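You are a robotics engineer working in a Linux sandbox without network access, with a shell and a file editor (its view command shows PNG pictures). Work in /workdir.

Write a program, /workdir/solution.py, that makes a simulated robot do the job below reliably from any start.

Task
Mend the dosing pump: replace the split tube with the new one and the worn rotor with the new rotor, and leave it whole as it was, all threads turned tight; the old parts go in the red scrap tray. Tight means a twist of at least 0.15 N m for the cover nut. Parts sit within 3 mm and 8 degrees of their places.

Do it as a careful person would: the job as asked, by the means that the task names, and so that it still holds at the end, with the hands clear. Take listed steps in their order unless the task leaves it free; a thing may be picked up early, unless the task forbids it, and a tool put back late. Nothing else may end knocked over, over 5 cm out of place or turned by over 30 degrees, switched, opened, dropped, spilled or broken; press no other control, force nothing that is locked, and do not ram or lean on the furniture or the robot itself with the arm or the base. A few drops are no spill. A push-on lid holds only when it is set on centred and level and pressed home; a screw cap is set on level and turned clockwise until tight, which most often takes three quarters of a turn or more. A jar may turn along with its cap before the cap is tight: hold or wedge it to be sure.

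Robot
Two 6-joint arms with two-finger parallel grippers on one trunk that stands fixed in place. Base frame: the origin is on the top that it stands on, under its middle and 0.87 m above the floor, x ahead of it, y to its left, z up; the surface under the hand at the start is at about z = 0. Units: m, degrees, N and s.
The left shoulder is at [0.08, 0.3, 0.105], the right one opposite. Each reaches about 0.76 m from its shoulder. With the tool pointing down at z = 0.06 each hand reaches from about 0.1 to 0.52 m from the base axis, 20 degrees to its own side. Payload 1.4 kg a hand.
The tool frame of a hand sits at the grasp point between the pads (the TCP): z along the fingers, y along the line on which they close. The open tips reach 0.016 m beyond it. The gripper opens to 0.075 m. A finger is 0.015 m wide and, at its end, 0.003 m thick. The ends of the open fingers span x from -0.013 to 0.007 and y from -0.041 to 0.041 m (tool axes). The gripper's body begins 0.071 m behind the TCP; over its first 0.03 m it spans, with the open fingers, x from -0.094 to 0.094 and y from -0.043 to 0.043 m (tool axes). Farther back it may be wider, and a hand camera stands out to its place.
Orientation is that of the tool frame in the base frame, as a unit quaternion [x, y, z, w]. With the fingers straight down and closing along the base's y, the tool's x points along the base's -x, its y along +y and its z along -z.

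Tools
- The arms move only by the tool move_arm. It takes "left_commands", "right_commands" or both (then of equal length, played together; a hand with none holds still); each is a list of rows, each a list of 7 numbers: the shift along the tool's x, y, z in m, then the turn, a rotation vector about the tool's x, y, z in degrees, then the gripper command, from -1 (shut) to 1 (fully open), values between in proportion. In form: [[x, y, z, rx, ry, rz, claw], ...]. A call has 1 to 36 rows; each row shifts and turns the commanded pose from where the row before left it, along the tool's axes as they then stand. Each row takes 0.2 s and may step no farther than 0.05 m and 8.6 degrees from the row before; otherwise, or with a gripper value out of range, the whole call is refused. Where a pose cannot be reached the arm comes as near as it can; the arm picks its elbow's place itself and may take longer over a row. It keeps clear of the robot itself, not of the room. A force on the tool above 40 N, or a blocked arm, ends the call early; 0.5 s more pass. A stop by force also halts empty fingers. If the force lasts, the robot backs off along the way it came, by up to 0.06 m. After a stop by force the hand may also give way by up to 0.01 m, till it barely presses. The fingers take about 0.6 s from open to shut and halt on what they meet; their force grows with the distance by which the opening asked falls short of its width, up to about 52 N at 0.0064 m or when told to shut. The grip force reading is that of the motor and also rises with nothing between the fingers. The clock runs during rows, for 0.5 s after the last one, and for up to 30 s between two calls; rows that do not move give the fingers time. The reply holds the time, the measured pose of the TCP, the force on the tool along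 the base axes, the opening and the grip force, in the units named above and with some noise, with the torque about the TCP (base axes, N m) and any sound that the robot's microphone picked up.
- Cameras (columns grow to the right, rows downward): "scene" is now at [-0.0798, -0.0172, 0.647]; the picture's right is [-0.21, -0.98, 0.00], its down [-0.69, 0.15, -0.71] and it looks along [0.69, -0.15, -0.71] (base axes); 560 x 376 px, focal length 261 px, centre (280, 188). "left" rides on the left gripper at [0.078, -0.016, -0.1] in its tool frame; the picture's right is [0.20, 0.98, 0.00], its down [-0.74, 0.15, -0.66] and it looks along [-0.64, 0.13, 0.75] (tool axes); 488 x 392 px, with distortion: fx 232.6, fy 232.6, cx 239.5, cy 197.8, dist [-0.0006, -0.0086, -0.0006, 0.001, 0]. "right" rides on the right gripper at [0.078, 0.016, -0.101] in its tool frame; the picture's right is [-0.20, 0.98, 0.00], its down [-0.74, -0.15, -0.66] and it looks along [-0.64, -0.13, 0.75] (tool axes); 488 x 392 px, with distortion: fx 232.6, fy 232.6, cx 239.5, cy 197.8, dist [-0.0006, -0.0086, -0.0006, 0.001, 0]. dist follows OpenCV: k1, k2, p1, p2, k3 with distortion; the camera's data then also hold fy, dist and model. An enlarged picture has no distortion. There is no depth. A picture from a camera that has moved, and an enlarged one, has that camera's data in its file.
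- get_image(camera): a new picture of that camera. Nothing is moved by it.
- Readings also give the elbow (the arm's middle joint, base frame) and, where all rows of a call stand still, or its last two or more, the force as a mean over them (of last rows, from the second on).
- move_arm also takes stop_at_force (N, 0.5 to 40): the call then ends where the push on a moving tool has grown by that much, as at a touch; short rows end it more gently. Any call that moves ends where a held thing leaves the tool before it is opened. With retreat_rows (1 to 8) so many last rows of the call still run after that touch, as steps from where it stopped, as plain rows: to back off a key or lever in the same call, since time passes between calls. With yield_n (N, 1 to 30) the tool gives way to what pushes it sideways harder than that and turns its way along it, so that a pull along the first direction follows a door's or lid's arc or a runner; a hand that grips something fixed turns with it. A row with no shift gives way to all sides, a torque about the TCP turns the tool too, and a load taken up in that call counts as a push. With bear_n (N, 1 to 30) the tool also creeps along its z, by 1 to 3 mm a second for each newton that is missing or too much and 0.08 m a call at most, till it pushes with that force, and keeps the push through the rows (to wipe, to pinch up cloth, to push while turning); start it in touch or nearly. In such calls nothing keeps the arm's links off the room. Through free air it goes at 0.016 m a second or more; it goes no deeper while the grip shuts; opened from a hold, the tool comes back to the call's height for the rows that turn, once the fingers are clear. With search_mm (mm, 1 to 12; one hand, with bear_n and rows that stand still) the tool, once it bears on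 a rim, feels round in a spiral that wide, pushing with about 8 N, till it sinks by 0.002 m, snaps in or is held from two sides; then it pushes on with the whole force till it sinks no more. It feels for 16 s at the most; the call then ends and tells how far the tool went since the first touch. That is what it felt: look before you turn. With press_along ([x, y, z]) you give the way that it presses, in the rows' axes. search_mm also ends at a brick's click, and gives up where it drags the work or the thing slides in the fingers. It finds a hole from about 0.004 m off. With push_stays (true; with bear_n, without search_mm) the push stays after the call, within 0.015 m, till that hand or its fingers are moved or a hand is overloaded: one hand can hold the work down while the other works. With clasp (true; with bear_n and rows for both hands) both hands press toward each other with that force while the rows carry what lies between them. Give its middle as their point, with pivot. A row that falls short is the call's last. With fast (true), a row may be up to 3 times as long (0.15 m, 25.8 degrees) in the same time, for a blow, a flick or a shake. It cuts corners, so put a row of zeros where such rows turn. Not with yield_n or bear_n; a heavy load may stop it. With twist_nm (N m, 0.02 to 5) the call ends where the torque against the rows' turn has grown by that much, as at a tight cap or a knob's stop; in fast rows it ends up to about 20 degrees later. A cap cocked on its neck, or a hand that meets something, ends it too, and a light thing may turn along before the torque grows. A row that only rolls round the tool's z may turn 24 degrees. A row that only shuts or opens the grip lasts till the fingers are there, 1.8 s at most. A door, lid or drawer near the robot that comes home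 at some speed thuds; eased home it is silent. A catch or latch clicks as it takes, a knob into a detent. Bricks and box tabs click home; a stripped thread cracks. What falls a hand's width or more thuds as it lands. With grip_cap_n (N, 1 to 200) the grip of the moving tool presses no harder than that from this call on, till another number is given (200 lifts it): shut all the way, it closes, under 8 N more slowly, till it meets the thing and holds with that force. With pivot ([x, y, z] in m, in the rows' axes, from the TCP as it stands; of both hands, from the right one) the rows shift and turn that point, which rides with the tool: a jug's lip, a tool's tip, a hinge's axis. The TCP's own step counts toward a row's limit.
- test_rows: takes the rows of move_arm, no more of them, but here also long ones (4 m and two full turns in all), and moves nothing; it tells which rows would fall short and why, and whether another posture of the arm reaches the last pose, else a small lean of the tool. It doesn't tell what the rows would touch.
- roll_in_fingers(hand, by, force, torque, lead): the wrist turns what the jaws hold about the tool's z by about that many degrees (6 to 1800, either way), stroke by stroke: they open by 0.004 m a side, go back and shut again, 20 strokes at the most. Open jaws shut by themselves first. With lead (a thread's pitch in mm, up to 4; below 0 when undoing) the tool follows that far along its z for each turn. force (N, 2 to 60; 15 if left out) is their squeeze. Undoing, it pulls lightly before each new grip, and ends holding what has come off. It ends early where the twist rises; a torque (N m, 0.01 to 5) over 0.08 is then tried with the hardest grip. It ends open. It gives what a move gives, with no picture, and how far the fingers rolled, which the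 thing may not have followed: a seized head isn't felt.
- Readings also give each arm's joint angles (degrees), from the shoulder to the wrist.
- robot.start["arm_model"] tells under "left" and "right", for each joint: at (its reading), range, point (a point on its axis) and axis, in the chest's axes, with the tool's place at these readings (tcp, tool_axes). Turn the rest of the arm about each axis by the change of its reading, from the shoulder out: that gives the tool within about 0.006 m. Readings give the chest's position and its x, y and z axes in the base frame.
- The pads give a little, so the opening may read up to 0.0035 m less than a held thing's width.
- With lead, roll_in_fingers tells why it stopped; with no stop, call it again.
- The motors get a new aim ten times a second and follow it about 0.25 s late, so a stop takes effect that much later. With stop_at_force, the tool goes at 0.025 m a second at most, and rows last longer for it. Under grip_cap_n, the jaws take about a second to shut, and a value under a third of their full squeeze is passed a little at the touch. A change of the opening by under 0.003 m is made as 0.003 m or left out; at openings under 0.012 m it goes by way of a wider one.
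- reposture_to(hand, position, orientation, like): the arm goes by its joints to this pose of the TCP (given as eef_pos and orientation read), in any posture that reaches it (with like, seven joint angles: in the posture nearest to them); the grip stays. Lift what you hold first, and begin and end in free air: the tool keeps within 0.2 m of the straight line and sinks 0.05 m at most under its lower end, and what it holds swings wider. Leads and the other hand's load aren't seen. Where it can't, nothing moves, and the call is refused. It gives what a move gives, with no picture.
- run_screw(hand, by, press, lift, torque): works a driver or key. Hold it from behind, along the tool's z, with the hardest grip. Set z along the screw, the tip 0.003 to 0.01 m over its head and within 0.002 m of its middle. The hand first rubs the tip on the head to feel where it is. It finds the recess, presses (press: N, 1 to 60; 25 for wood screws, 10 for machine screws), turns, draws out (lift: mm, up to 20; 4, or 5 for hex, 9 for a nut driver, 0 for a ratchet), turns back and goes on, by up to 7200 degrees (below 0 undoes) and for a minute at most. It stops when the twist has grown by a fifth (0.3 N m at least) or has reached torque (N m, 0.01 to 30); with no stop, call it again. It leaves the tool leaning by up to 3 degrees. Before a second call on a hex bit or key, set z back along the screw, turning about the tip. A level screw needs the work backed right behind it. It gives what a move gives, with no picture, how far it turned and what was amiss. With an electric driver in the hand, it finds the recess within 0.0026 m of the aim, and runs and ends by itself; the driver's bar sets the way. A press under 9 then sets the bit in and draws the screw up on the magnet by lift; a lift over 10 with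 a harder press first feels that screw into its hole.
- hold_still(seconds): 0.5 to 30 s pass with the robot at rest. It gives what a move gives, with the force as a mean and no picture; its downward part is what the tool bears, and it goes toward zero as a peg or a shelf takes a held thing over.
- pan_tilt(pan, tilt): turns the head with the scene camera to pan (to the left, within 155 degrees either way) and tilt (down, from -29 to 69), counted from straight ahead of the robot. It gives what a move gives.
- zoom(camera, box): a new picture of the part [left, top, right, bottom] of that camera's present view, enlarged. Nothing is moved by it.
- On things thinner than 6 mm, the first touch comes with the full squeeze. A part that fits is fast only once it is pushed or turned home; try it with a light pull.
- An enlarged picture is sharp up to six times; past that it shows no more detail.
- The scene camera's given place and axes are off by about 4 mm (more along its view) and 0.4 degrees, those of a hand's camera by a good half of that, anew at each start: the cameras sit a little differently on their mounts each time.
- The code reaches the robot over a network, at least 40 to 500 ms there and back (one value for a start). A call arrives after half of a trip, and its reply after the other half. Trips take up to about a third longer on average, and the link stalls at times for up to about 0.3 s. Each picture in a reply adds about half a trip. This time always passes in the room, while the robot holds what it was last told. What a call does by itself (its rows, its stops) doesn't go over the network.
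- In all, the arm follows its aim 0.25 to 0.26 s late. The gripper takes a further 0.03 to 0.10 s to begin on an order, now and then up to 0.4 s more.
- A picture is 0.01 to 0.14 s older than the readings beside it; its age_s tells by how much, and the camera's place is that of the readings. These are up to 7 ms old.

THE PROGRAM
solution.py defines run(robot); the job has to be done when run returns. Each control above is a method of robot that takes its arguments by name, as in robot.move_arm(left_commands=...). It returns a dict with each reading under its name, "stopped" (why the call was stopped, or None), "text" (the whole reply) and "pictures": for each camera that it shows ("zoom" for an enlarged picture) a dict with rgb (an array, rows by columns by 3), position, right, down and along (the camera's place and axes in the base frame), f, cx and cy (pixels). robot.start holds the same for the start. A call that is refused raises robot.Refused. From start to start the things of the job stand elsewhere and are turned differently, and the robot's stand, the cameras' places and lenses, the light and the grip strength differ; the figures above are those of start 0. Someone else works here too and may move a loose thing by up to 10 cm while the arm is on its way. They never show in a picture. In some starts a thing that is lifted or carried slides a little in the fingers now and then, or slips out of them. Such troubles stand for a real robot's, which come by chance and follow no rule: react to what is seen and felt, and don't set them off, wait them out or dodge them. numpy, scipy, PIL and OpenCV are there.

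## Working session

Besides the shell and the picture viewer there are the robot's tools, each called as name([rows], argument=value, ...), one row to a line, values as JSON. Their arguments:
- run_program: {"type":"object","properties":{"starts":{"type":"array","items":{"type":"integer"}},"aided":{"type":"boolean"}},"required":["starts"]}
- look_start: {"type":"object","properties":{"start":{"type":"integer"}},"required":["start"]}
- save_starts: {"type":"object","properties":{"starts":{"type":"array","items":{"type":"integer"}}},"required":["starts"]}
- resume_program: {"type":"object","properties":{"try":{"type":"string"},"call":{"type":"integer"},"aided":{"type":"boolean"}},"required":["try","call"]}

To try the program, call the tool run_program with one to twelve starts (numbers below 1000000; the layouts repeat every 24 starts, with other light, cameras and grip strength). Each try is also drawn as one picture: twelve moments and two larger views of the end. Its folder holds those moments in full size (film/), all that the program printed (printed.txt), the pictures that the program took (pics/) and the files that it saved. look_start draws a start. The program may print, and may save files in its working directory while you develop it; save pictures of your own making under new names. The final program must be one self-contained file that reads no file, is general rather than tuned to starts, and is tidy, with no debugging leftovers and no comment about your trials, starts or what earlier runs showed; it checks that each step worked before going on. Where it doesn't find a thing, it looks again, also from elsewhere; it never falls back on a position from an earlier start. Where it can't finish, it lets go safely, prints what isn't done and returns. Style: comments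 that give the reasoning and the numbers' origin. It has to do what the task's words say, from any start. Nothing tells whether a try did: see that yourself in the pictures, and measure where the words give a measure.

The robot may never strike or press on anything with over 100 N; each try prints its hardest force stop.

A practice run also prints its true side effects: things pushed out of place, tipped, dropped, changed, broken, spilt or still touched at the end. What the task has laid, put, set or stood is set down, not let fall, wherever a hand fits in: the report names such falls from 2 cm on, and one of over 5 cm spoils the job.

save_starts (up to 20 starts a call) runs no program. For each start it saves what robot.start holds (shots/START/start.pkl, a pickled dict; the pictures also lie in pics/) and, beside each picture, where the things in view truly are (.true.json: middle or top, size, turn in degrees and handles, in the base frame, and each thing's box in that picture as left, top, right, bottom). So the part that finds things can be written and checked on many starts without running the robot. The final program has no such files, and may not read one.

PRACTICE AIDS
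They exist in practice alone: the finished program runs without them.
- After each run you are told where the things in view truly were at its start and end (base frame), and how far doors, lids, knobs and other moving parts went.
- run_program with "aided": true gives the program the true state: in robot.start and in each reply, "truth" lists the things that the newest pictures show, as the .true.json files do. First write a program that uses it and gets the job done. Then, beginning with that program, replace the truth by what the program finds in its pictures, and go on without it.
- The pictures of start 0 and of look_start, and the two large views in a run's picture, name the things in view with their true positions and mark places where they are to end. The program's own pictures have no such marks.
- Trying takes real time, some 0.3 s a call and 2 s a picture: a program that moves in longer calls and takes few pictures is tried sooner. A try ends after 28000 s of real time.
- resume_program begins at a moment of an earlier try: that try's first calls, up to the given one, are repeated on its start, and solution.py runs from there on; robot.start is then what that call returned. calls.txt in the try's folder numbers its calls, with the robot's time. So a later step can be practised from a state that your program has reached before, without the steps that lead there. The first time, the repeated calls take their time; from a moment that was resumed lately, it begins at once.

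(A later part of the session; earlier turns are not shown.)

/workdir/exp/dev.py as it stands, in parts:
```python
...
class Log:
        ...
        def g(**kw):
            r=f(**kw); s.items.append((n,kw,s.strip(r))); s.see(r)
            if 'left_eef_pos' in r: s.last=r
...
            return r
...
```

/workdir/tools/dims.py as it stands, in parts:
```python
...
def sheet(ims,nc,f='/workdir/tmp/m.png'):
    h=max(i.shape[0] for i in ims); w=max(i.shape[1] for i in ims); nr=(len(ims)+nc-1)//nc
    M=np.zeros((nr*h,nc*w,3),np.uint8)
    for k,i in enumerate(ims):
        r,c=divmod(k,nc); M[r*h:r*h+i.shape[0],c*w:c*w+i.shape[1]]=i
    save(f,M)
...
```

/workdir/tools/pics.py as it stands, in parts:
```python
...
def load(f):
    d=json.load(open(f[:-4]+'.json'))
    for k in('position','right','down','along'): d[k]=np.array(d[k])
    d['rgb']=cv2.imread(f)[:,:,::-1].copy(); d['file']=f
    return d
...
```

```bash
cd /workdir && cat src/e_arm.py exp/dev.py exp/lk.py exp/e7.py tools/mk.sh
```

```text
# ----------------------------------------------------------------------------------------------
# One arm with its hand and camera.
# ----------------------------------------------------------------------------------------------

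class Trouble(Exception):
    """A step that did not work and can't be put right."""


JOINTS = [0, 1, 3, 4, 5, 6]  # the readings list seven joints, of which the third is not there
DOWN = pose(np.diag([-1.0, 1.0, -1.0]))
OPEN = 0.075


def hand_at(position, facing, lean=0.0):
    """Fingers down, the camera looking toward a heading, the tips leaning that way by lean."""
    return shift(*position) @ turn('z', facing) @ turn('y', -lean) @ DOWN


class Arm:
    def __init__(self, robot, side):
        self.robot, self.side = robot, side
        start = robot.start
        model = start['arm_model'][side]
        self.rest = np.array(model['at'])[JOINTS]
        self.limits = np.array(model['range'])[JOINTS]
        self.pivots, self.axes = np.array(model['point'])[JOINTS], unit(np.array(model['axis'])[JOINTS])
        self.chest = pose(np.array(start['chest axes']).T, start['chest position'])
        self.tool = pose(Rotation.from_matrix(np.array(model['tool_axes']).T).as_matrix(), model['tcp'])
        self.foot = moved(self.chest, self.pivots[0])
        self.note(start)
        wide = Picture(start['pictures'][side])
        self.wide = wide
        self.mount = inverse(self.reading) @ wide.camera
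        self.offset, self.skew = np.zeros(3), np.eye(3)
        self.jaw, self.aim = OPEN, self.reading

    def note(self, reply):
        side = self.side
        self.reply = reply
        self.reading = pose(Rotation.from_quat(reply[side + '_orientation']).as_matrix(), reply[side + '_eef_pos'])
        self.angles = np.array(reply[side + '_joint angles'])[JOINTS]
        self.width = reply[side + '_width']
        self.force = np.array(reply[side + '_ft_force'])
        return reply

    # The motors' reading and the hand's true pose differ by an offset and a skew that change slowly
    # with the posture. Each look at something whose place is known renews them.
    @property
    def hand(self):
        return pose(self.skew @ self.reading[:3, :3], self.reading[:3, 3] + self.offset)

    def as_read(self, hand):
        return pose(self.skew.T @ hand[:3, :3], hand[:3, 3] - self.offset)

    def is_at(self, hand):
        self.offset = hand[:3, 3] - self.reading[:3, 3]
        self.skew = hand[:3, :3] @ self.reading[:3, :3].T

    def bearing(self, position):
        return heading(np.asarray(position)[:2] - self.foot[:2])

    def forward(self, angles):
        """The tool's pose at these joint angles, and its rate of change per radian of each."""
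        frame, axes, pivots = self.chest, [], []
        turns = Rotation.from_rotvec(self.axes * np.radians(angles - self.rest)[:, None]).as_matrix()
        for axis, pivot, rotation in zip(self.axes, self.pivots, turns):
            axes.append(frame[:3, :3] @ axis)
            pivots.append(moved(frame, pivot))
            frame = frame @ pose(rotation, pivot - rotation @ pivot)
        frame = frame @ self.tool
        return frame, np.vstack([np.cross(axes, frame[:3, 3] - np.array(pivots)).T, np.transpose(axes)])

    def solve(self, hand):
        """Joint angles for a true pose, and the degrees left to the nearest joint's end."""
        goal = self.as_read(hand)
        angles = self.rest.copy()
        swing = self.bearing(goal[:3, 3])
        angles[0] += np.sign(self.axes[0, 2]) * (swing - self.bearing(moved(self.chest, self.tool[:3, 3])))
        angles[5] = np.sign(self.axes[5, 2]) * wrap(heading(goal[:3, 1]) - 90 - swing)
        for _ in range(25):
            frame, rates = self.forward(angles)
            miss = np.r_[goal[:3, 3] - frame[:3, 3], Rotation.from_matrix(goal[:3, :3] @ frame[:3, :3].T).as_rotvec()]
            if np.abs(miss).max() < 2e-5:
                angles[5] = wrap(angles[5])
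                return angles, float(np.minimum(angles - self.limits[:, 0], self.limits[:, 1] - angles).min())
            step = np.degrees(np.linalg.solve(rates.T @ rates + 1e-6 * np.eye(6), rates.T @ miss))
            angles += step * min(1.0, 25 / np.abs(step).max())
        return angles, -90.0

    def play(self, steps, **options):
        """Run one row for each step: a pose (as read) to aim at, or a number to set the jaw to."""
        rows = []
        for there in steps:
            if np.ndim(there) == 0:
                self.jaw, there = there, self.aim
            step = inverse(self.aim) @ there
            spin = np.degrees(Rotation.from_matrix(step[:3, :3]).as_rotvec())
            rows.append([round(float(v), 6) for v in (*step[:3, 3], *spin, 2 * self.jaw / OPEN - 1)])
            self.aim = there
        for first in range(0, len(rows), 36):
            reply = self.note(self.robot.move_arm(**{self.side + '_commands': rows[first:first + 36]}, **options))
            if reply['stopped'] or 'out of reach' in reply['text']:
                self.aim = self.reading
                break
        return reply

    def straight(self, hand, step=0.015):
        """Steps that lead straight from the present aim to a true pose."""
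        here, goal = self.aim, self.as_read(hand)
        distance, angle = apart(here, goal)
        count = int(max(distance / step, angle / 6)) + 1
        spin = Rotation.from_matrix(goal[:3, :3] @ here[:3, :3].T).as_rotvec()
        return [pose(Rotation.from_rotvec(spin * k).as_matrix() @ here[:3, :3],
                     here[:3, 3] + (goal[:3, 3] - here[:3, 3]) * k) for k in np.arange(1, count + 1) / count]

    def line(self, hand, step=0.015, **options):
        return self.play(self.straight(hand, step), **options)

    def settle(self, hand, within=0.7 * MM):
        """In free air only: sag and friction leave the tool off its aim, so add what is missing."""
        for _ in range(4):
            self.aim = self.reading
            distance, angle = apart(self.hand, hand)
            if distance < within and angle < 0.5:
                break
            self.line(hand)

    def swing(self, hand):
        """Go to a true pose by the joints, which keeps each of them within its range."""
        angles, spare = self.solve(hand)
        if spare < 0:
            raise Trouble('a place is out of the %s arm\'s reach' % self.side)
        path = [self.forward(self.angles + (angles - self.angles) * k)[0] for k in np.linspace(0, 1, 121)]
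        effort = np.cumsum([0] + [max(d / 0.03, a / 7) for d, a in map(apart, path, path[1:])])
        marks = np.linspace(0, effort[-1], int(effort[-1]) + 2)[1:]
        self.aim = path[0]
        self.play([path[min(120, i)] for i in np.searchsorted(effort, marks)])
        self.settle(hand, 0.002)

    def grip(self, width, **options):
        self.play([width], **options)
        return self.width

    def photo(self, points, margin=0.012):
        """An enlarged picture of these points (camera frame), with a margin round them."""
        flat = self.wide.pixels(points)
        pad = self.wide.f * margin / np.median(np.linalg.norm(points, axis=1))
        low = np.clip(flat.min(0) - pad, 0, self.wide.size - 60)
        high = np.clip(flat.max(0) + pad, low + 60, self.wide.size)
        reply = self.robot.zoom(camera=self.side, box=[int(v) for v in (*low, *high)])
        return Picture(reply['pictures']['zoom'])

    def own_fingers(self):
        return fingers(self.width, 'hidden'), inverse(self.mount)

    def calibrate(self):
        """The camera sits a few millimetres off its given place; the fingertips show by how much."""
        tips, guess = fingers(self.width, 'black'), inverse(self.mount)
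        picture = self.photo(moved(guess, np.vstack([s.points for s in tips[1::2]])), 0.01)
        place, share = fit([picture], tips, guess, reach=0.007, spread=(0.01, 0.01, 0.01, 4, 4, 4))
        trace('calibrate', [picture], [(tips, place)], [], share, ((self.mount @ place)[:3, 3] / MM).round(1))
        if share > 0.5:
            self.mount = inverse(place)
        return share > 0.5

import pickle as _pk, time as _tm
np.set_printoptions(precision=2, suppress=True, linewidth=200)
_OUT=open('out.txt','w'); _TR=[]; _ROBOT=[None]
_T0=_tm.time()
def say(*a): print('[%d|%d]'%(_ROBOT[0].last.get('time',0),_tm.time()-_T0),*[round(float(x),4) if isinstance(x,(float,np.floating)) else x for x in a],file=_OUT,flush=True)
def six(T): return np.r_[T[:3,3]*1000,np.degrees(Rotation.from_matrix(T[:3,:3]).as_rotvec())].round(1)
def trace(name,pictures,things,others,*info):
    n=len(_TR); say('#%d'%n,name,*[round(i,2) if isinstance(i,float) else i for i in info])
    pack=lambda L:[([(s.paint,s.points.astype(np.float32)) for s in S],T) for S,T in L]
    _TR.append(dict(name=name,pics=[dict(rgb=p.rgb.astype(np.uint8),f=p.f,cx=p.centre[0],cy=p.centre[1],position=p.camera[:3,3],right=p.camera[:3,0],down=p.camera[:3,1],along=p.camera[:3,2]) for p in pictures],things=pack(things),others=pack(others)))
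class Log:
    def __init__(s,robot):
        s.robot=robot; s.start=robot.start; s.Refused=robot.Refused; s.items=[('start',{},s.strip(robot.start))]; s.last=robot.start; s.truth={}; s.see(robot.start)
    def see(s,r):
        for t in r.get('truth',[]): s.truth[t['name']]=t
    def strip(s,r):
        r=dict(r)
        if 'pictures' in r: r['pictures']={k:{a:b for a,b in v.items() if a!='rgb'} for k,v in r['pictures'].items()}
        return r
    def __getattr__(s,n):
        f=getattr(s.robot,n)
        def g(**kw):
            r=f(**kw); s.items.append((n,kw,s.strip(r))); s.see(r)
            if 'left_eef_pos' in r: s.last=r
            extra=[l for l in r['text'].split('\n') if not l.startswith(('time:','left_','right_','chest ','head pan','taken','stops so far')) and 'joints allow a turn' not in l and 'of its own' not in l]
            if extra or r['stopped']: say('   call',len(s.items)-1,n,'STOP' if r['stopped'] else '',' | '.join(extra))
            return r
        return g
def run(robot):
    R=Log(robot); _ROBOT[0]=R; t0=_tm.time()
    try: main(R)
    except Exception:
        import traceback; say(traceback.format_exc()); raise
    finally:
        say('real',round(_tm.time()-t0),'cpu',round(_tm.process_time())); _pk.dump(R.items,open('log.pkl','wb')); _pk.dump(_TR,open('trace.pkl','wb'))
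DATA=[]
def look(arm,solids,world,reach=0.012,name='look',others=()):
    guess=inverse(arm.hand@arm.mount)@world
    pic=arm.photo(moved(guess,np.vstack([s.points for s in solids])),reach)
    oth=[arm.own_fingers(),*others]
    place,share=fit([pic],solids,guess,oth,reach)
    if share>0.3: arm.is_at(world@inverse(place)@inverse(arm.mount))
    DATA.append((arm.side,arm.angles,arm.reading,arm.hand,share)); _pk.dump(DATA,open('data.pkl','wb'))
    rel=inverse(world)@arm.hand
    trace(name,[pic],[(solids,place)],oth,share,'at',(rel[:3,3]*1000).round(1),'z',(np.degrees(rel[:2,2])).round(1),'F',arm.force)
    return share
def tiles(arm,world,pts,n=2):
    g=inverse(arm.hand@arm.mount)@world; fl=arm.wide.pixels(moved(g,np.array(pts)*MM))
    lo=np.clip(fl.min(0)-5,0,arm.wide.size); hi=np.clip(fl.max(0)+5,0,arm.wide.size); d=(hi-lo)/n
    arm.robot.get_image(camera=arm.side)
    for j in range(n):
        for i in range(n):
            arm.robot.zoom(camera=arm.side,box=[int(v) for v in(*(lo+d*(i,j)),*(lo+d*(i+1,j+1)))])
    arm.robot.get_image(camera=arm.side)
def arc(a,centre,deg,rise=0,**kw):
    n=int(abs(deg)/8)+1; H=a.hand
    return a.play([a.as_read(shift(0,0,rise*k)@shift(*centre)@turn('z',deg*k)@shift(*-centre)@H) for k in np.arange(1,n+1)/n],**kw)
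def put(a,H,opening):
    a.swing(shift(z=0.05)@H); a.settle(shift(z=0.012)@H); a.line(shift(z=-0.002)@H,step=0.003); say('put',a.hand[2,3]-H[2,3],a.force)
    a.grip(opening); a.line(shift(z=0.06)@a.hand)
def main(R):
    T=R.truth
    pump=shift(*T['worn rotor']['centre'][:2],0)@turn('z',T['dosing pump']['yaw']); yaw=T['dosing pump']['yaw']
    scrap=np.array(T['red scrap tray']['top'])
    a=Arm(R,'right')
    inner=PUMP+placed(OLD_TUBE,DECK); covered=inner+placed(COVER,DECK); whole=covered+placed(NUT,NUT_SEAT)
    c=pump[:3,3]; b=a.bearing(c)
    a.line(hand_at((0.36,-0.25,0.16),10,15))
    a.swing(hand_at(c+(0,0,0.15),b,12)); a.calibrate(); look(a,whole,pump,0.02)
    a.grip(0.045)
    a.swing(hand_at(c+(0,0,0.13),b-90,10)); look(a,whole,pump,0.008)
    g=hand_at(c+(0,0,0.11),b-90,10)
    a.settle(g); look(a,covered,pump,0.005); a.settle(g)
    at=lambda f,dz=0:a.as_read(hand_at(c+(0,0,0.11+dz),b+f,10))
    say([a.solve(hand_at(c+(0,0,0.11),b+f,10))[1] for f in(-105,0,105)])
    fs=np.linspace(-105,105,11)
    a.play([at(-105)],fast=True)
    for k in range(24):
        a.play([a.aim,0.0]+[at(f,0.002) for f in fs[1:]]+[at(105,0.002)],fast=True); z0=a.hand[2,3]; f0=a.force
        a.play([at(105,0.007),at(105,0.012)])
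        say(k,'pull',a.hand[2,3]-z0,f0,a.force,a.width)
        if k%4==0: R.zoom(camera='scene',box=[100,100,460,370]); say([R.truth['cover nut'][k] for k in('centre','yaw')],R.truth['dosing pump']['yaw'])
        if a.hand[2,3]-z0>0.005: break
        a.play([at(105),0.043]+[at(f) for f in fs[::-1][1:]],fast=True)
    else: return
    look(a,covered,pump,0.005)
    a.line(shift(z=0.025)@a.hand); look(a,covered,pump,0.005); tiles(a,pump,[(-20,-20,90),(20,20,140),(-20,20,90),(20,-20,140)],1)
    a.line(hand_at(c+(-0.03,-0.1,0.15),b+60,0))
    put(a,hand_at((0.22,-0.2,0.017),20,10),0.045)
    box=[(x,y,z) for x in(-62,62) for y in(-78,66) for z in(20,60)]
    a.swing(hand_at((0.24,-0.2,0.15),20,0)); a.swing(hand_at(c+(0,0,0.15),b,10)); look(a,covered,pump,0.01); tiles(a,pump,box)
    a.grip(0.052); g=hand_at(c+(0,0,0.095),yaw+90,10)
    a.settle(shift(z=0.02)@g); look(a,covered,pump,0.005); a.settle(g); look(a,covered,pump,0.005); a.settle(g)
    a.grip(0); say('grip',a.width)
    for dz in(0.005,0.015,0.035,0.058):
        a.line(shift(z=dz)@g,step=0.004); say('lift',a.hand[2,3],a.force); look(a,inner,pump,0.005); assert a.force[2]>-13
    tiles(a,pump,box)
    a.line(hand_at(c+(0,0,0.175),yaw+90,20))
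    a.swing(hand_at((0.25,-0.3,0.17),0,10)); put(a,hand_at((0.25,-0.3,0.049),0,10),0.052); tiles(a,shift(0.25,-0.3,0),[(x,y,z) for x in(-60,60) for y in(-60,60) for z in(0,45)])
    a.swing(hand_at((0.25,-0.28,0.16),0,5)); a.grip(0.045)
    a.swing(hand_at(c+(0,0,0.15),b,10)); look(a,inner,pump,0.01); tiles(a,pump,box)
    g=hand_at(c+(0,0,0.072),yaw+180); a.grip(0.034)
    a.swing(shift(z=0.06)@g); look(a,inner,pump,0.006); tiles(a,pump,box)
    a.settle(shift(z=0.02)@g); look(a,inner,pump,0.005); a.settle(g); look(a,inner,pump,0.005); a.settle(g)
    a.grip(0); say('grip',a.width)
    for dz in(0.005,0.015,0.035,0.065):
        a.line(shift(z=dz)@g,step=0.004); say('lift',a.hand[2,3],a.force); look(a,inner,pump,0.005); assert a.force[2]>-13
    a.swing(hand_at(scrap+(-0.05,0.03,0.13),70,0)); put(a,hand_at(scrap+(-0.05,0.03,0.026),70),0.04)
    a.swing(hand_at(scrap+(-0.08,0.03,0.15),30,10))
    tab=moved(pump,(0,-0.0515,0.08)); g=hand_at(tab,yaw+90); a.grip(0.045)
    a.swing(shift(z=0.06)@g); look(a,inner,pump,0.01)
    a.settle(shift(z=0.02)@g); look(a,inner,pump,0.005); a.settle(g); look(a,inner,pump,0.005); a.settle(g)
    a.grip(0); say('grip',a.width)
    for dz in(0.005,0.015,0.035,0.065):
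        a.line(shift(z=dz)@g,step=0.004); say('lift',a.hand[2,3],a.force); look(a,PUMP,pump,0.005)
    a.swing(hand_at(scrap+(-0.03,-0.02,0.14),0,10)); put(a,hand_at(scrap+(-0.03,-0.02,0.034),0),0.045)
    a.swing(hand_at(scrap+(-0.08,0.03,0.15),30,10)); a.grip(0.075)
    for d,f,l in(((0,0,0.15),b,12),((0.0,0.0,0.15),b+90,10),((0.0,0,0.15),b-90,10),((-0.05,-0.05,0.12),b,10)):
        a.swing(hand_at(c+d,f,l)); look(a,PUMP,pump,0.01); tiles(a,pump,box)
    tiles(a,pump,[(x,y,z) for x in(-10,10) for y in(-10,10) for z in(44,105)],1)
#!/bin/sh
cd /workdir; cat src/[a-e]_*.py exp/dev.py "$@" > solution.py; python3 -c "import ast;ast.parse(open('solution.py').read())"
```

```bash
cd /workdir && cat tools/tr.py tools/mont.py tools/dims.py tools/refit.py tools/pics.py; cat shots/0/pics/000_scene.true.json | head -c 3000; ls shots/0 shots/0/pics runs runs/010_start8
```

```text
#!/usr/bin/env python3
"""tr.py run scale ncols ids... : draw traced fits (id or id:picture; suffix r = raw)"""
import sys,glob; sys.path.insert(0,'/workdir/tools')
from dims import *
def rundir(r): return sorted(glob.glob(f'/workdir/runs/{int(r.split("_")[0]):03d}_start{r.split("_")[1] if "_" in r else "*"}'))[0]
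def unpack(L): return [([Solid(p,x/MM) for p,x in S],T) for S,T in L]
if __name__=='__main__':
    TR=pickle.load(open(rundir(sys.argv[1])+'/trace.pkl','rb')); sc=float(sys.argv[2]); ims=[]
    for a in sys.argv[4:]:
        raw=a.endswith('r'); a=a.rstrip('r'); t=TR[int(a.split(':')[0])]
        for k,p in enumerate(t['pics']):
            if ':' in a and k!=int(a.split(':')[1]): continue
            im=draw(Picture(p),[] if raw else unpack(t['things']),unpack(t['others']),sc)
            cv2.putText(im,a+' '+t['name'],(3,12),0,0.45,(255,255,0),1); ims.append(im)
    sheet(ims,int(sys.argv[3]))
#!/usr/bin/env python3
"""mont.py out.png ncols scale files... : montage"""
import sys, cv2, numpy as np, os
out, nc, sc = sys.argv[1], int(sys.argv[2]), float(sys.argv[3])
ims=[]
for f in sys.argv[4:]:
    im=cv2.imread(f)
    im=cv2.resize(im,None,fx=sc,fy=sc,interpolation=cv2.INTER_AREA if sc<1 else cv2.INTER_CUBIC)
    cv2.putText(im,'/'.join(f.split('/')[-3::2])[-28:],(3,12),0,0.4,(0,255,255),1)
    ims.append(im)
h=max(i.shape[0] for i in ims); w=max(i.shape[1] for i in ims)
nr=(len(ims)+nc-1)//nc
M=np.zeros((nr*h,nc*w,3),np.uint8)
for k,i in enumerate(ims):
    r,c=divmod(k,nc); M[r*h:r*h+i.shape[0],c*w:c*w+i.shape[1]]=i
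cv2.imwrite(out,M)
"""dimension fitting harness"""
import sys; sys.path.insert(0,'/workdir/tools')
from pics import *
for f in ('a_geom','b_solids','d_fit'): exec(open(f'/workdir/src/{f}.py').read())
np.set_printoptions(precision=3,suppress=True,linewidth=200)
def draw(pic,things,others=(),sc=1.0,reach=5):
    im=cv2.resize(pic.rgb.astype(np.uint8),None,fx=sc,fy=sc,interpolation=cv2.INTER_CUBIC)
    for k,(solids,place) in enumerate(things):
        oth=[t for j,t in enumerate(things) if j!=k]+list(others)
        P,N,F,W,_=match(pic,solids,place,oth,reach)
        if not len(P): continue
        fl=pic.pixels(moved(place,P)); ms=np.linalg.norm(F-fl,axis=1)
        for p,w,m in zip(fl*sc-0.5,W,ms):
            c=(0,255,0) if w>0.3 and m<1.5 else (255,255,0) if w>0.3 else (255,0,255)
            cv2.circle(im,(int(p[0]*8),int(p[1]*8)),8,c,-1,cv2.LINE_AA,3)
    return im
def sheet(ims,nc,f='/workdir/tmp/m.png'):
    h=max(i.shape[0] for i in ims); w=max(i.shape[1] for i in ims); nr=(len(ims)+nc-1)//nc
    M=np.zeros((nr*h,nc*w,3),np.uint8)
    for k,i in enumerate(ims):
        r,c=divmod(k,nc); M[r*h:r*h+i.shape[0],c*w:c*w+i.shape[1]]=i
    save(f,M)
def fitdims(build,D,free,pics,places,reaches=(20,14,10,7,5,4,4),others=None,sig=3.0):
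    D=dict(D); D0=dict(D); places=list(places); n=len(free)
    for reach in reaches:
        S=build(D); dS=[]
        for k in free:
            E=dict(D); E[k]+=0.05; dS.append(build(E))
        data=[]
        for v,(pic,pl) in enumerate(zip(pics,places)):
            Sv=S if not isinstance(S,dict) else S[pic.kind]
            P,N,F,W,src=match(pic,Sv,pl,others[v] if others else (),reach)
            def ev(S):
                if isinstance(S,dict): S=S[pic.kind]
                return np.array([S[int(a)].points[int(b)]*(1-t)+S[int(a)].points[int(c)]*t for a,b,c,t in src])
            data.append((P,N,F,W,np.stack([(ev(s)-P)/0.05 for s in dS],-1)))
        dx=np.zeros(n)
        for it in range(6):
            m=n+6*len(pics); H=np.eye(m)*1e-3; g=np.zeros(m); H[:n,:n]=np.eye(n)/sig**2; g[:n]=-(dx+np.array([D[k]-D0[k] for k in free]))/sig**2
            st=[]
            for v,(pic,(P,N,F,W,dP)) in enumerate(zip(pics,data)):
                miss,sl=residuals(pic,places[v],P+dP@dx,N,F)
                J=np.zeros((len(P),m)); J[:,n+6*v:n+6*v+6]=sl; J[:,:n]=np.einsum('pi,pik->pk',sl[:,3:],dP)
                sc=max(0.8,reach/4); w=W/(1+(miss/sc)**2)**2/sc**2
                H+=(J.T*w)@J; g+=(J.T*w)@miss; st.append(np.mean((abs(miss)<1.5)&(W>0.3)))
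            x=np.linalg.solve(H,g); dx+=x[:n]
            places=[nudged(p,x[n+6*v:n+6*v+6]) for v,p in enumerate(places)]
        for k,d in zip(free,dx): D[k]+=d
    sd=np.sqrt(np.diag(np.linalg.inv(H)))[:n]
    print('share',np.round(st,2)); print(' '.join(f'{k}={D[k]:.2f}({s:.2f})' for k,s in zip(free,sd)))
    return D,places
def err(pic,place,true):
    """how the camera truly lies against its reading, given the thing's true pose"""
    C=true@inverse(place); E=C@inverse(pic.camera)
    return np.r_[(C[:3,3]-pic.camera[:3,3])*1000,np.degrees(Rotation.from_matrix(E[:3,:3]).as_rotvec())].round(1)
from tr import *
import time
rng=np.random.default_rng(0)
TR=pickle.load(open(rundir('9')+'/trace.pkl','rb'))
for k in(7,8,9,11,44,45):
    t=TR[k]; p=Picture(t['pics'][0]); (S,T),=unpack(t['things']); O=unpack(t['others']); res=[]; t0=time.time()
    for i in range(12):
        g=pose(Rotation.from_rotvec(np.radians(rng.normal(0,2,3))).as_matrix(),rng.normal(0,0.006,3))@T
        q,s=fit([p],S,g,O,0.025); res.append(round(apart(q,T)[0]*1000,1))
    print(k,res,round((time.time()-t0)/12,2))
import json,glob,cv2,numpy as np,os,pickle
def load(f):
    d=json.load(open(f[:-4]+'.json'))
    for k in('position','right','down','along'): d[k]=np.array(d[k])
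    d['rgb']=cv2.imread(f)[:,:,::-1].copy(); d['file']=f
    return d
def stitch(ps):
    f=np.mean([p['f'] for p in ps])
    bs=np.array([[(0-p['cx'])/p['f'],(0-p['cy'])/p['f'],(p['rgb'].shape[1]-p['cx'])/p['f'],(p['rgb'].shape[0]-p['cy'])/p['f']] for p in ps])
    x0,y0=bs[:,:2].min(0); x1,y1=bs[:,2:].max(0)
    W,H=int((x1-x0)*f),int((y1-y0)*f); cx,cy=-x0*f,-y0*f
    out=np.zeros((H,W,3),np.uint8)
    for p in ps:
        s=f/p['f']; M=np.array([[s,0,cx-s*p['cx']],[0,s,cy-s*p['cy']]])
        w=cv2.warpAffine(p['rgb'],M,(W,H),flags=cv2.INTER_CUBIC,borderMode=cv2.BORDER_REPLICATE)
        m=cv2.warpAffine(np.ones(p['rgb'].shape[:2],np.uint8),M,(W,H),flags=cv2.INTER_NEAREST)>0
        out[m]=w[m]
    d=dict(ps[0]); d.update(rgb=out,f=f,cx=cx,cy=cy); return d
def groups(run):
    """runs of consecutive zooms that share a camera place, stitched"""
    G=[];cur=[]
    for f in sorted(glob.glob(run+'/pics/*.png')):
        if 'zoom' in f:
            p=load(f)
            if cur and np.linalg.norm(p['position']-cur[0]['position'])>0.002: G.append(cur);cur=[]
            cur.append(p)
        elif cur: G.append(cur);cur=[]
    if cur: G.append(cur)
    return [stitch(g) for g in G]
def save(f,rgb): cv2.imwrite(f,np.ascontiguousarray(rgb[:,:,::-1]))
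{"time_s": 0.0, "things": [{"name": "dosing pump", "centre": [0.334, -0.061, 0.051], "size": [0.164, 0.14, 0.102], "yaw": -63.0, "tilt": 0, "foot_top_z": [0.0, 0.102], "box": [230, 213, 299, 277]}, {"name": "new tube", "centre": [0.363, 0.189, 0.021], "size": [0.088, 0.115, 0.038], "yaw": -17.0, "tilt": 0, "foot_top_z": [0.002, 0.04], "box": [153, 239, 199, 269]}, {"name": "new rotor", "centre": [0.267, 0.274, 0.016], "size": [0.052, 0.02, 0.024], "yaw": -123.0, "tilt": 0, "foot_top_z": [0.004, 0.028], "box": [123, 283, 146, 300]}, {"name": "pump cover", "centre": [0.344, -0.056, 0.069], "size": [0.102, 0.093, 0.045], "yaw": -63.0, "tilt": 0, "foot_top_z": [0.046, 0.091], "box": [244, 215, 287, 257]}, {"name": "cover nut", "centre": [0.34, -0.058, 0.1], "size": [0.03, 0.029, 0.018], "yaw": -63.0, "tilt": 0, "foot_top_z": [0.091, 0.109], "box": [256, 218, 268, 231]}, {"name": "split tube", "centre": [0.325, -0.066, 0.063], "size": [0.088, 0.115, 0.038], "yaw": -63.0, "tilt": 0, "foot_top_z": [0.044, 0.082], "box": [249, 224, 291, 262]}, {"name": "worn rotor", "centre": [0.34, -0.058, 0.058], "size": [0.052, 0.02, 0.024], "yaw": -63.0, "tilt": 0, "foot_top_z": [0.046, 0.07], "box": [254, 227, 272, 242]}, {"name": "red scrap tray", "top": [0.435, -0.29, 0.004], "size": [0.154, 0.214], "yaw": -107.0}, {"name": "scrap tray", "centre": [0.435, -0.29, 0.016], "size": [0.16, 0.22, 0.032], "yaw": -107.0, "tilt": 0, "foot_top_z": [0.0, 0.032], "box": [305, 177, 361, 237]}, {"name": "spares tray", "centre": [0.347, 0.194, 0.006], "size": [0.25, 0.28, 0.011], "yaw": -91.0, "tilt": 0, "foot_top_z": [0.0, 0.011], "box": [111, 213, 220, 321]}, {"name": "pump leaflet", "centre": [0.772, 0.038, 0.133], "size": [0.42, 0.193, 0.265], "yaw": -103.0, "tilt": 0, "foot_top_z": [0.0, 0.265], "box":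 [151, 86, 276, 175]}]}runs:
002_start0
003_start0
004_start0
005_start0
006_start3
007_start0
008_start0
008_start6
008_start8
009_start8
010_start6
010_start8

runs/010_start8:
calls.txt
data.pkl
film
film.png
log.pkl
out.txt
pics
printed.txt
solution.py
trace.pkl

shots/0:
pics
start.pkl

shots/0/pics:
000_left.json
000_left.png
000_left.true.json
000_right.json
000_right.png
000_right.true.json
000_scene.json
000_scene.png
000_scene.true.json
```

```bash
cd /workdir && python3 tools/mont.py tmp/m.png 3 1 $(for i in 0 1 2 3 4 5 6 7 8 9 10 11; do ls shots/$i/pics/*scene.png; done)
```

```text
(no output)
```

View /workdir/tmp/m.png

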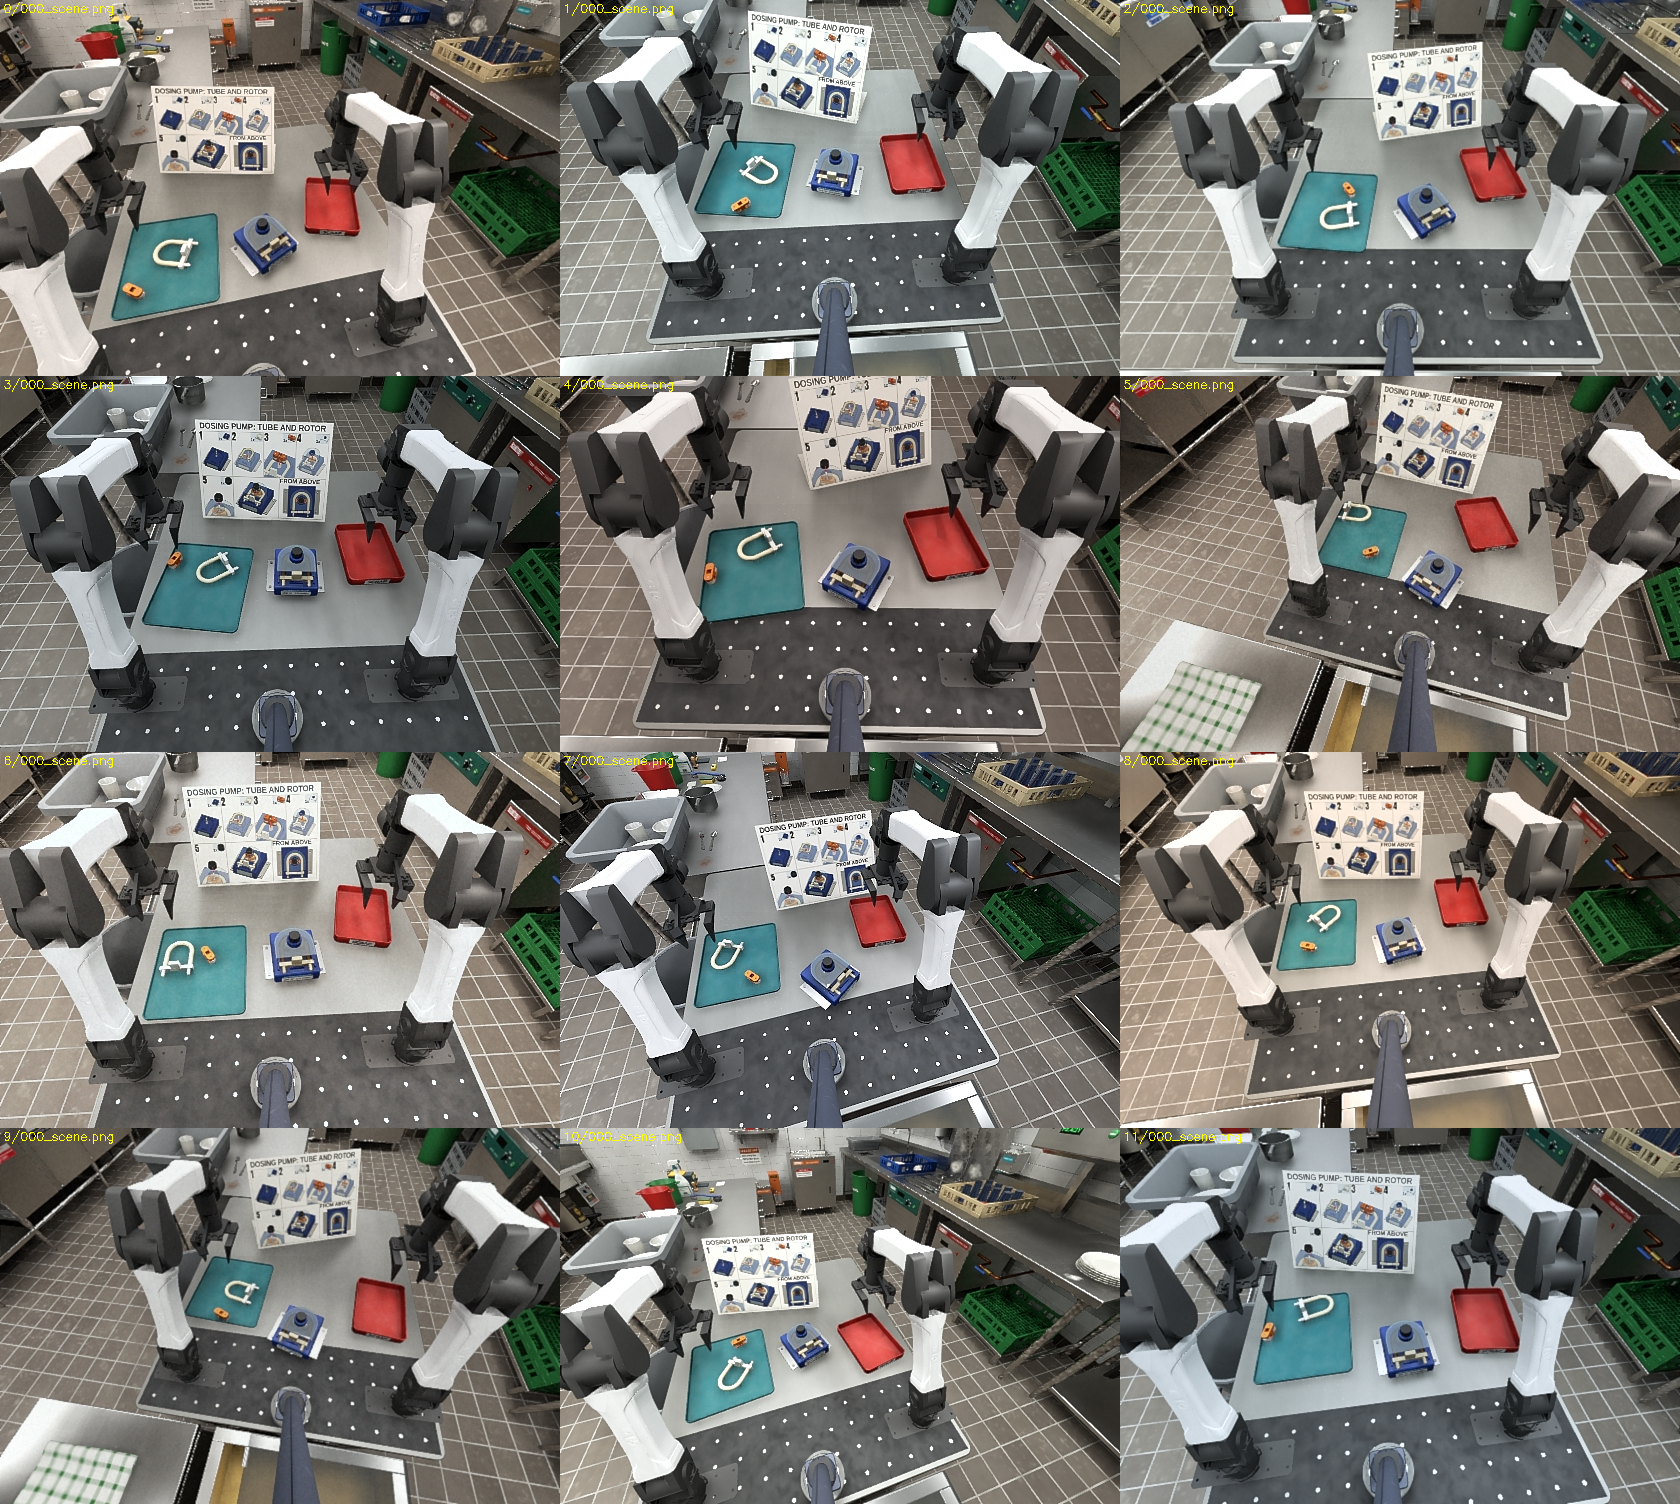

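```bash
cd /workdir && cat tools/d4.py tools/d5.py && python3 - <<'E'
import sys; sys.path.insert(0,'tools')
from dims import *
G=pickle.load(open('tmp/G8.pkl','rb'))
print([g['rgb'].shape for g in G])
ims=[cv2.resize(G[i]['rgb'],None,fx=560/G[i]['rgb'].shape[1],fy=560/G[i]['rgb'].shape[1],interpolation=cv2.INTER_AREA) for i in (1,2,4,6,7,8)]
sheet(ims,3)
E
```

```text
from dims import *
exec(open('/workdir/src/c_models.py').read())
exec(open('/workdir/src/e_arm.py').read())
G=[Picture(g) for s in(8,6) for g in pickle.load(open(f'/workdir/tmp/G{s}.pkl','rb'))]
W=[shift(0.282,-0.046,0)@turn('z',-80)]*11+[shift(0.317,-0.061,0)@turn('z',-87)]*11
PD=dict(px=60,py0=-76,py1=64,pz0=4,pr=6,pb=6,lx=82,ly0=-58,ly1=49.5,lz=4,btx=72,bty0=-48,bty1=38,btr=4.3,btz=8,sr=3,sz0=88,sz1=102,sb=1.5,q=5.5,qz=66,qt=3.5,qz1=70)
def body(d):
    S=[slab('blue',(-d['px'],d['px']),(d['py0'],d['py1']),(d['pz0'],46),d['pr'],d['pb']),
       slab('plate',(-d['lx'],d['lx']),(d['ly0'],d['ly1']),(0,d['lz']),0.1,0.1,2),slab('hidden', (-41, 41), (-76.3, -75), (10, 36), 0.1, 0.1, arc=2),
       disc('pale',0,0,d['sr'],(d['sz0'],d['sz1']),d['sb']),
       Solid('pale',[(x*r,y*r,z) for x in(-1,1) for y in(-1,1) for r,z in((d['q'],d['qz']),(d['qt'],d['qz1']))]),disc('hidden',0,0,3,(70,86))]
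    S+=[disc('bolt',s*d['btx'],y,d['btr'],(d['btz']-0.3,d['btz'])) for s in(-1,1) for y in(d['bty0'],d['bty1'])]
    return S
if __name__=='__main__':
    idx=[6,7,8,9,17,18,19,20]; pics=[G[i] for i in idx]; pl=[]
    for i,p in zip(idx,pics):
        q,s=fit([p],body(PD),inverse(p.camera)@W[i],(),0.02); pl.append(q); print(round(s,2),end=' ')
    D,pl=fitdims(body,PD,[k for k in PD if k not in('px','sz0')],pics,pl,reaches=(20,14,10,7,5,4,4))
    pickle.dump((idx,pl,D),open('/workdir/tmp/d4.pkl','wb'))
    sheet([draw(pics[k],[(body(D),pl[k])],sc=0.6) for k in(3,5)]+[cv2.resize(G[10].rgb.astype(np.uint8)[:,100:390],None,fx=1.2,fy=1.2)],3)
from d4 import *
idx,pl,D0=pickle.load(open('/workdir/tmp/d4.pkl','rb'))
D0.update(sb=1,Ri=41,Ro=47,wz=62,wy=-44,sx0=45.5,sx1=49.5,sy0=-64,sy1=-44,sz=54,fx=18,fy0=-62.5,fy1=-58.5,fz=54,sz1=102,pz0=6,pb=6)
def full(d):
    S=body(d); a=np.radians(np.arange(0,181,10))
    cuts=[[(r,d['wy']) for r in(d['Ri'],d['Ro'])]]+[[(r*np.cos(t),r*np.sin(t)) for r in(d['Ri'],d['Ro'])] for t in a]+[[(-r,d['wy']) for r in(d['Ri'],d['Ro'])]]
    for c0,c1 in zip(cuts,cuts[1:]):
        S.append(Solid('top',[(x,y,z) for x,y in c0+c1 for z in(d['wz']-0.05,d['wz'])])); S.append(Solid('blue',[(x,y,z) for x,y in c0+c1 for z in(45,d['wz']-0.05)]))
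    for x,y,z in(((d['sx0'],d['sx1']),(d['sy0'],d['sy1']),d['sz']),((-d['sx1'],-d['sx0']),(d['sy0'],d['sy1']),d['sz']),((-d['fx'],d['fx']),(d['fy0'],d['fy1']),d['fz'])):
        S.append(slab('rib',x,y,(45,z),0.8,0.8,3))
    return S
FG=lambda p,w:[(fingers(w,'hidden'),inverse(MT))]
MT=np.array([[-0.202,-0.74,-0.642,0.078],[0.979,-0.152,-0.133,0.0165],[0.001,-0.655,0.755,-0.1],[0,0,0,1]])
pics=[G[i] for i in idx]
D,pl=fitdims(full,D0,[k for k in D0 if k not in('px','sz0','sb')],pics,pl,reaches=(14,12,10,7,5,4,4),others=[FG(p,0.075) for p in pics])
ims=[draw(pics[k],[(full(D),pl[k])],FG(0,0.075),sc=0.8) for k in(3,5)]
sheet(ims,2)
CD=dict(R=51,y0=-42,z0=28,z1=31,kr=19,kz=45,kb=0.5,h=3.5,Ri=48)
def cover(d):
    rim=[(d['R']*np.cos(a),d['R']*np.sin(a)) for a in np.radians(np.arange(0,181,6))]+[(-d['R'],d['y0']),(d['R'],d['y0'])]
    return [Solid('lid',[(x,y,z) for x,y in rim for z in(d['z0'],d['z1'])]),disc('blue',0,0,d['kr'],(d['z1'],d['kz']),d['kb']),disc('hole',0,0,d['h'],(d['kz']-.3,d['kz']+.05))]+[slab('lid',x,(d['y0'],d['y0']+10),(0,29),.1,.1,2) for x in((-d['R'],-d['Ri']),(d['Ri'],d['R']))]
pics=[G[3],G[14],G[1],G[12]]; Ws=[shift(0.256,-0.3015,0)@turn('z',-92)@shift(0,-0.0046,0),shift(0.255,-0.299,0)@turn('z',-90)@shift(0,-0.0046,0),W[1]@DECK,W[12]@DECK]; pl=[]
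for p,w in zip(pics,Ws):
    q,s=fit([p],cover(CD),inverse(p.camera)@w,(),0.025); pl.append(q); print(round(s,2),end=' ')
D,pl=fitdims(cover,CD,[k for k in CD if k not in('R','z1','kb')],pics,pl,reaches=(14,12,10,7,5,4,4))
sheet([cv2.resize(i,None,fx=.75,fy=.75) for i in ims]+[draw(pics[k],[(cover(D),pl[k])],sc=0.6) for k in(1,2)],2)
[(392, 488, 3), (758, 979, 3), (773, 978, 3), (785, 962, 3), (775, 979, 3), (784, 946, 3), (755, 978, 3), (771, 978, 3), (756, 978, 3), (783, 923, 3), (391, 488, 3)]
```

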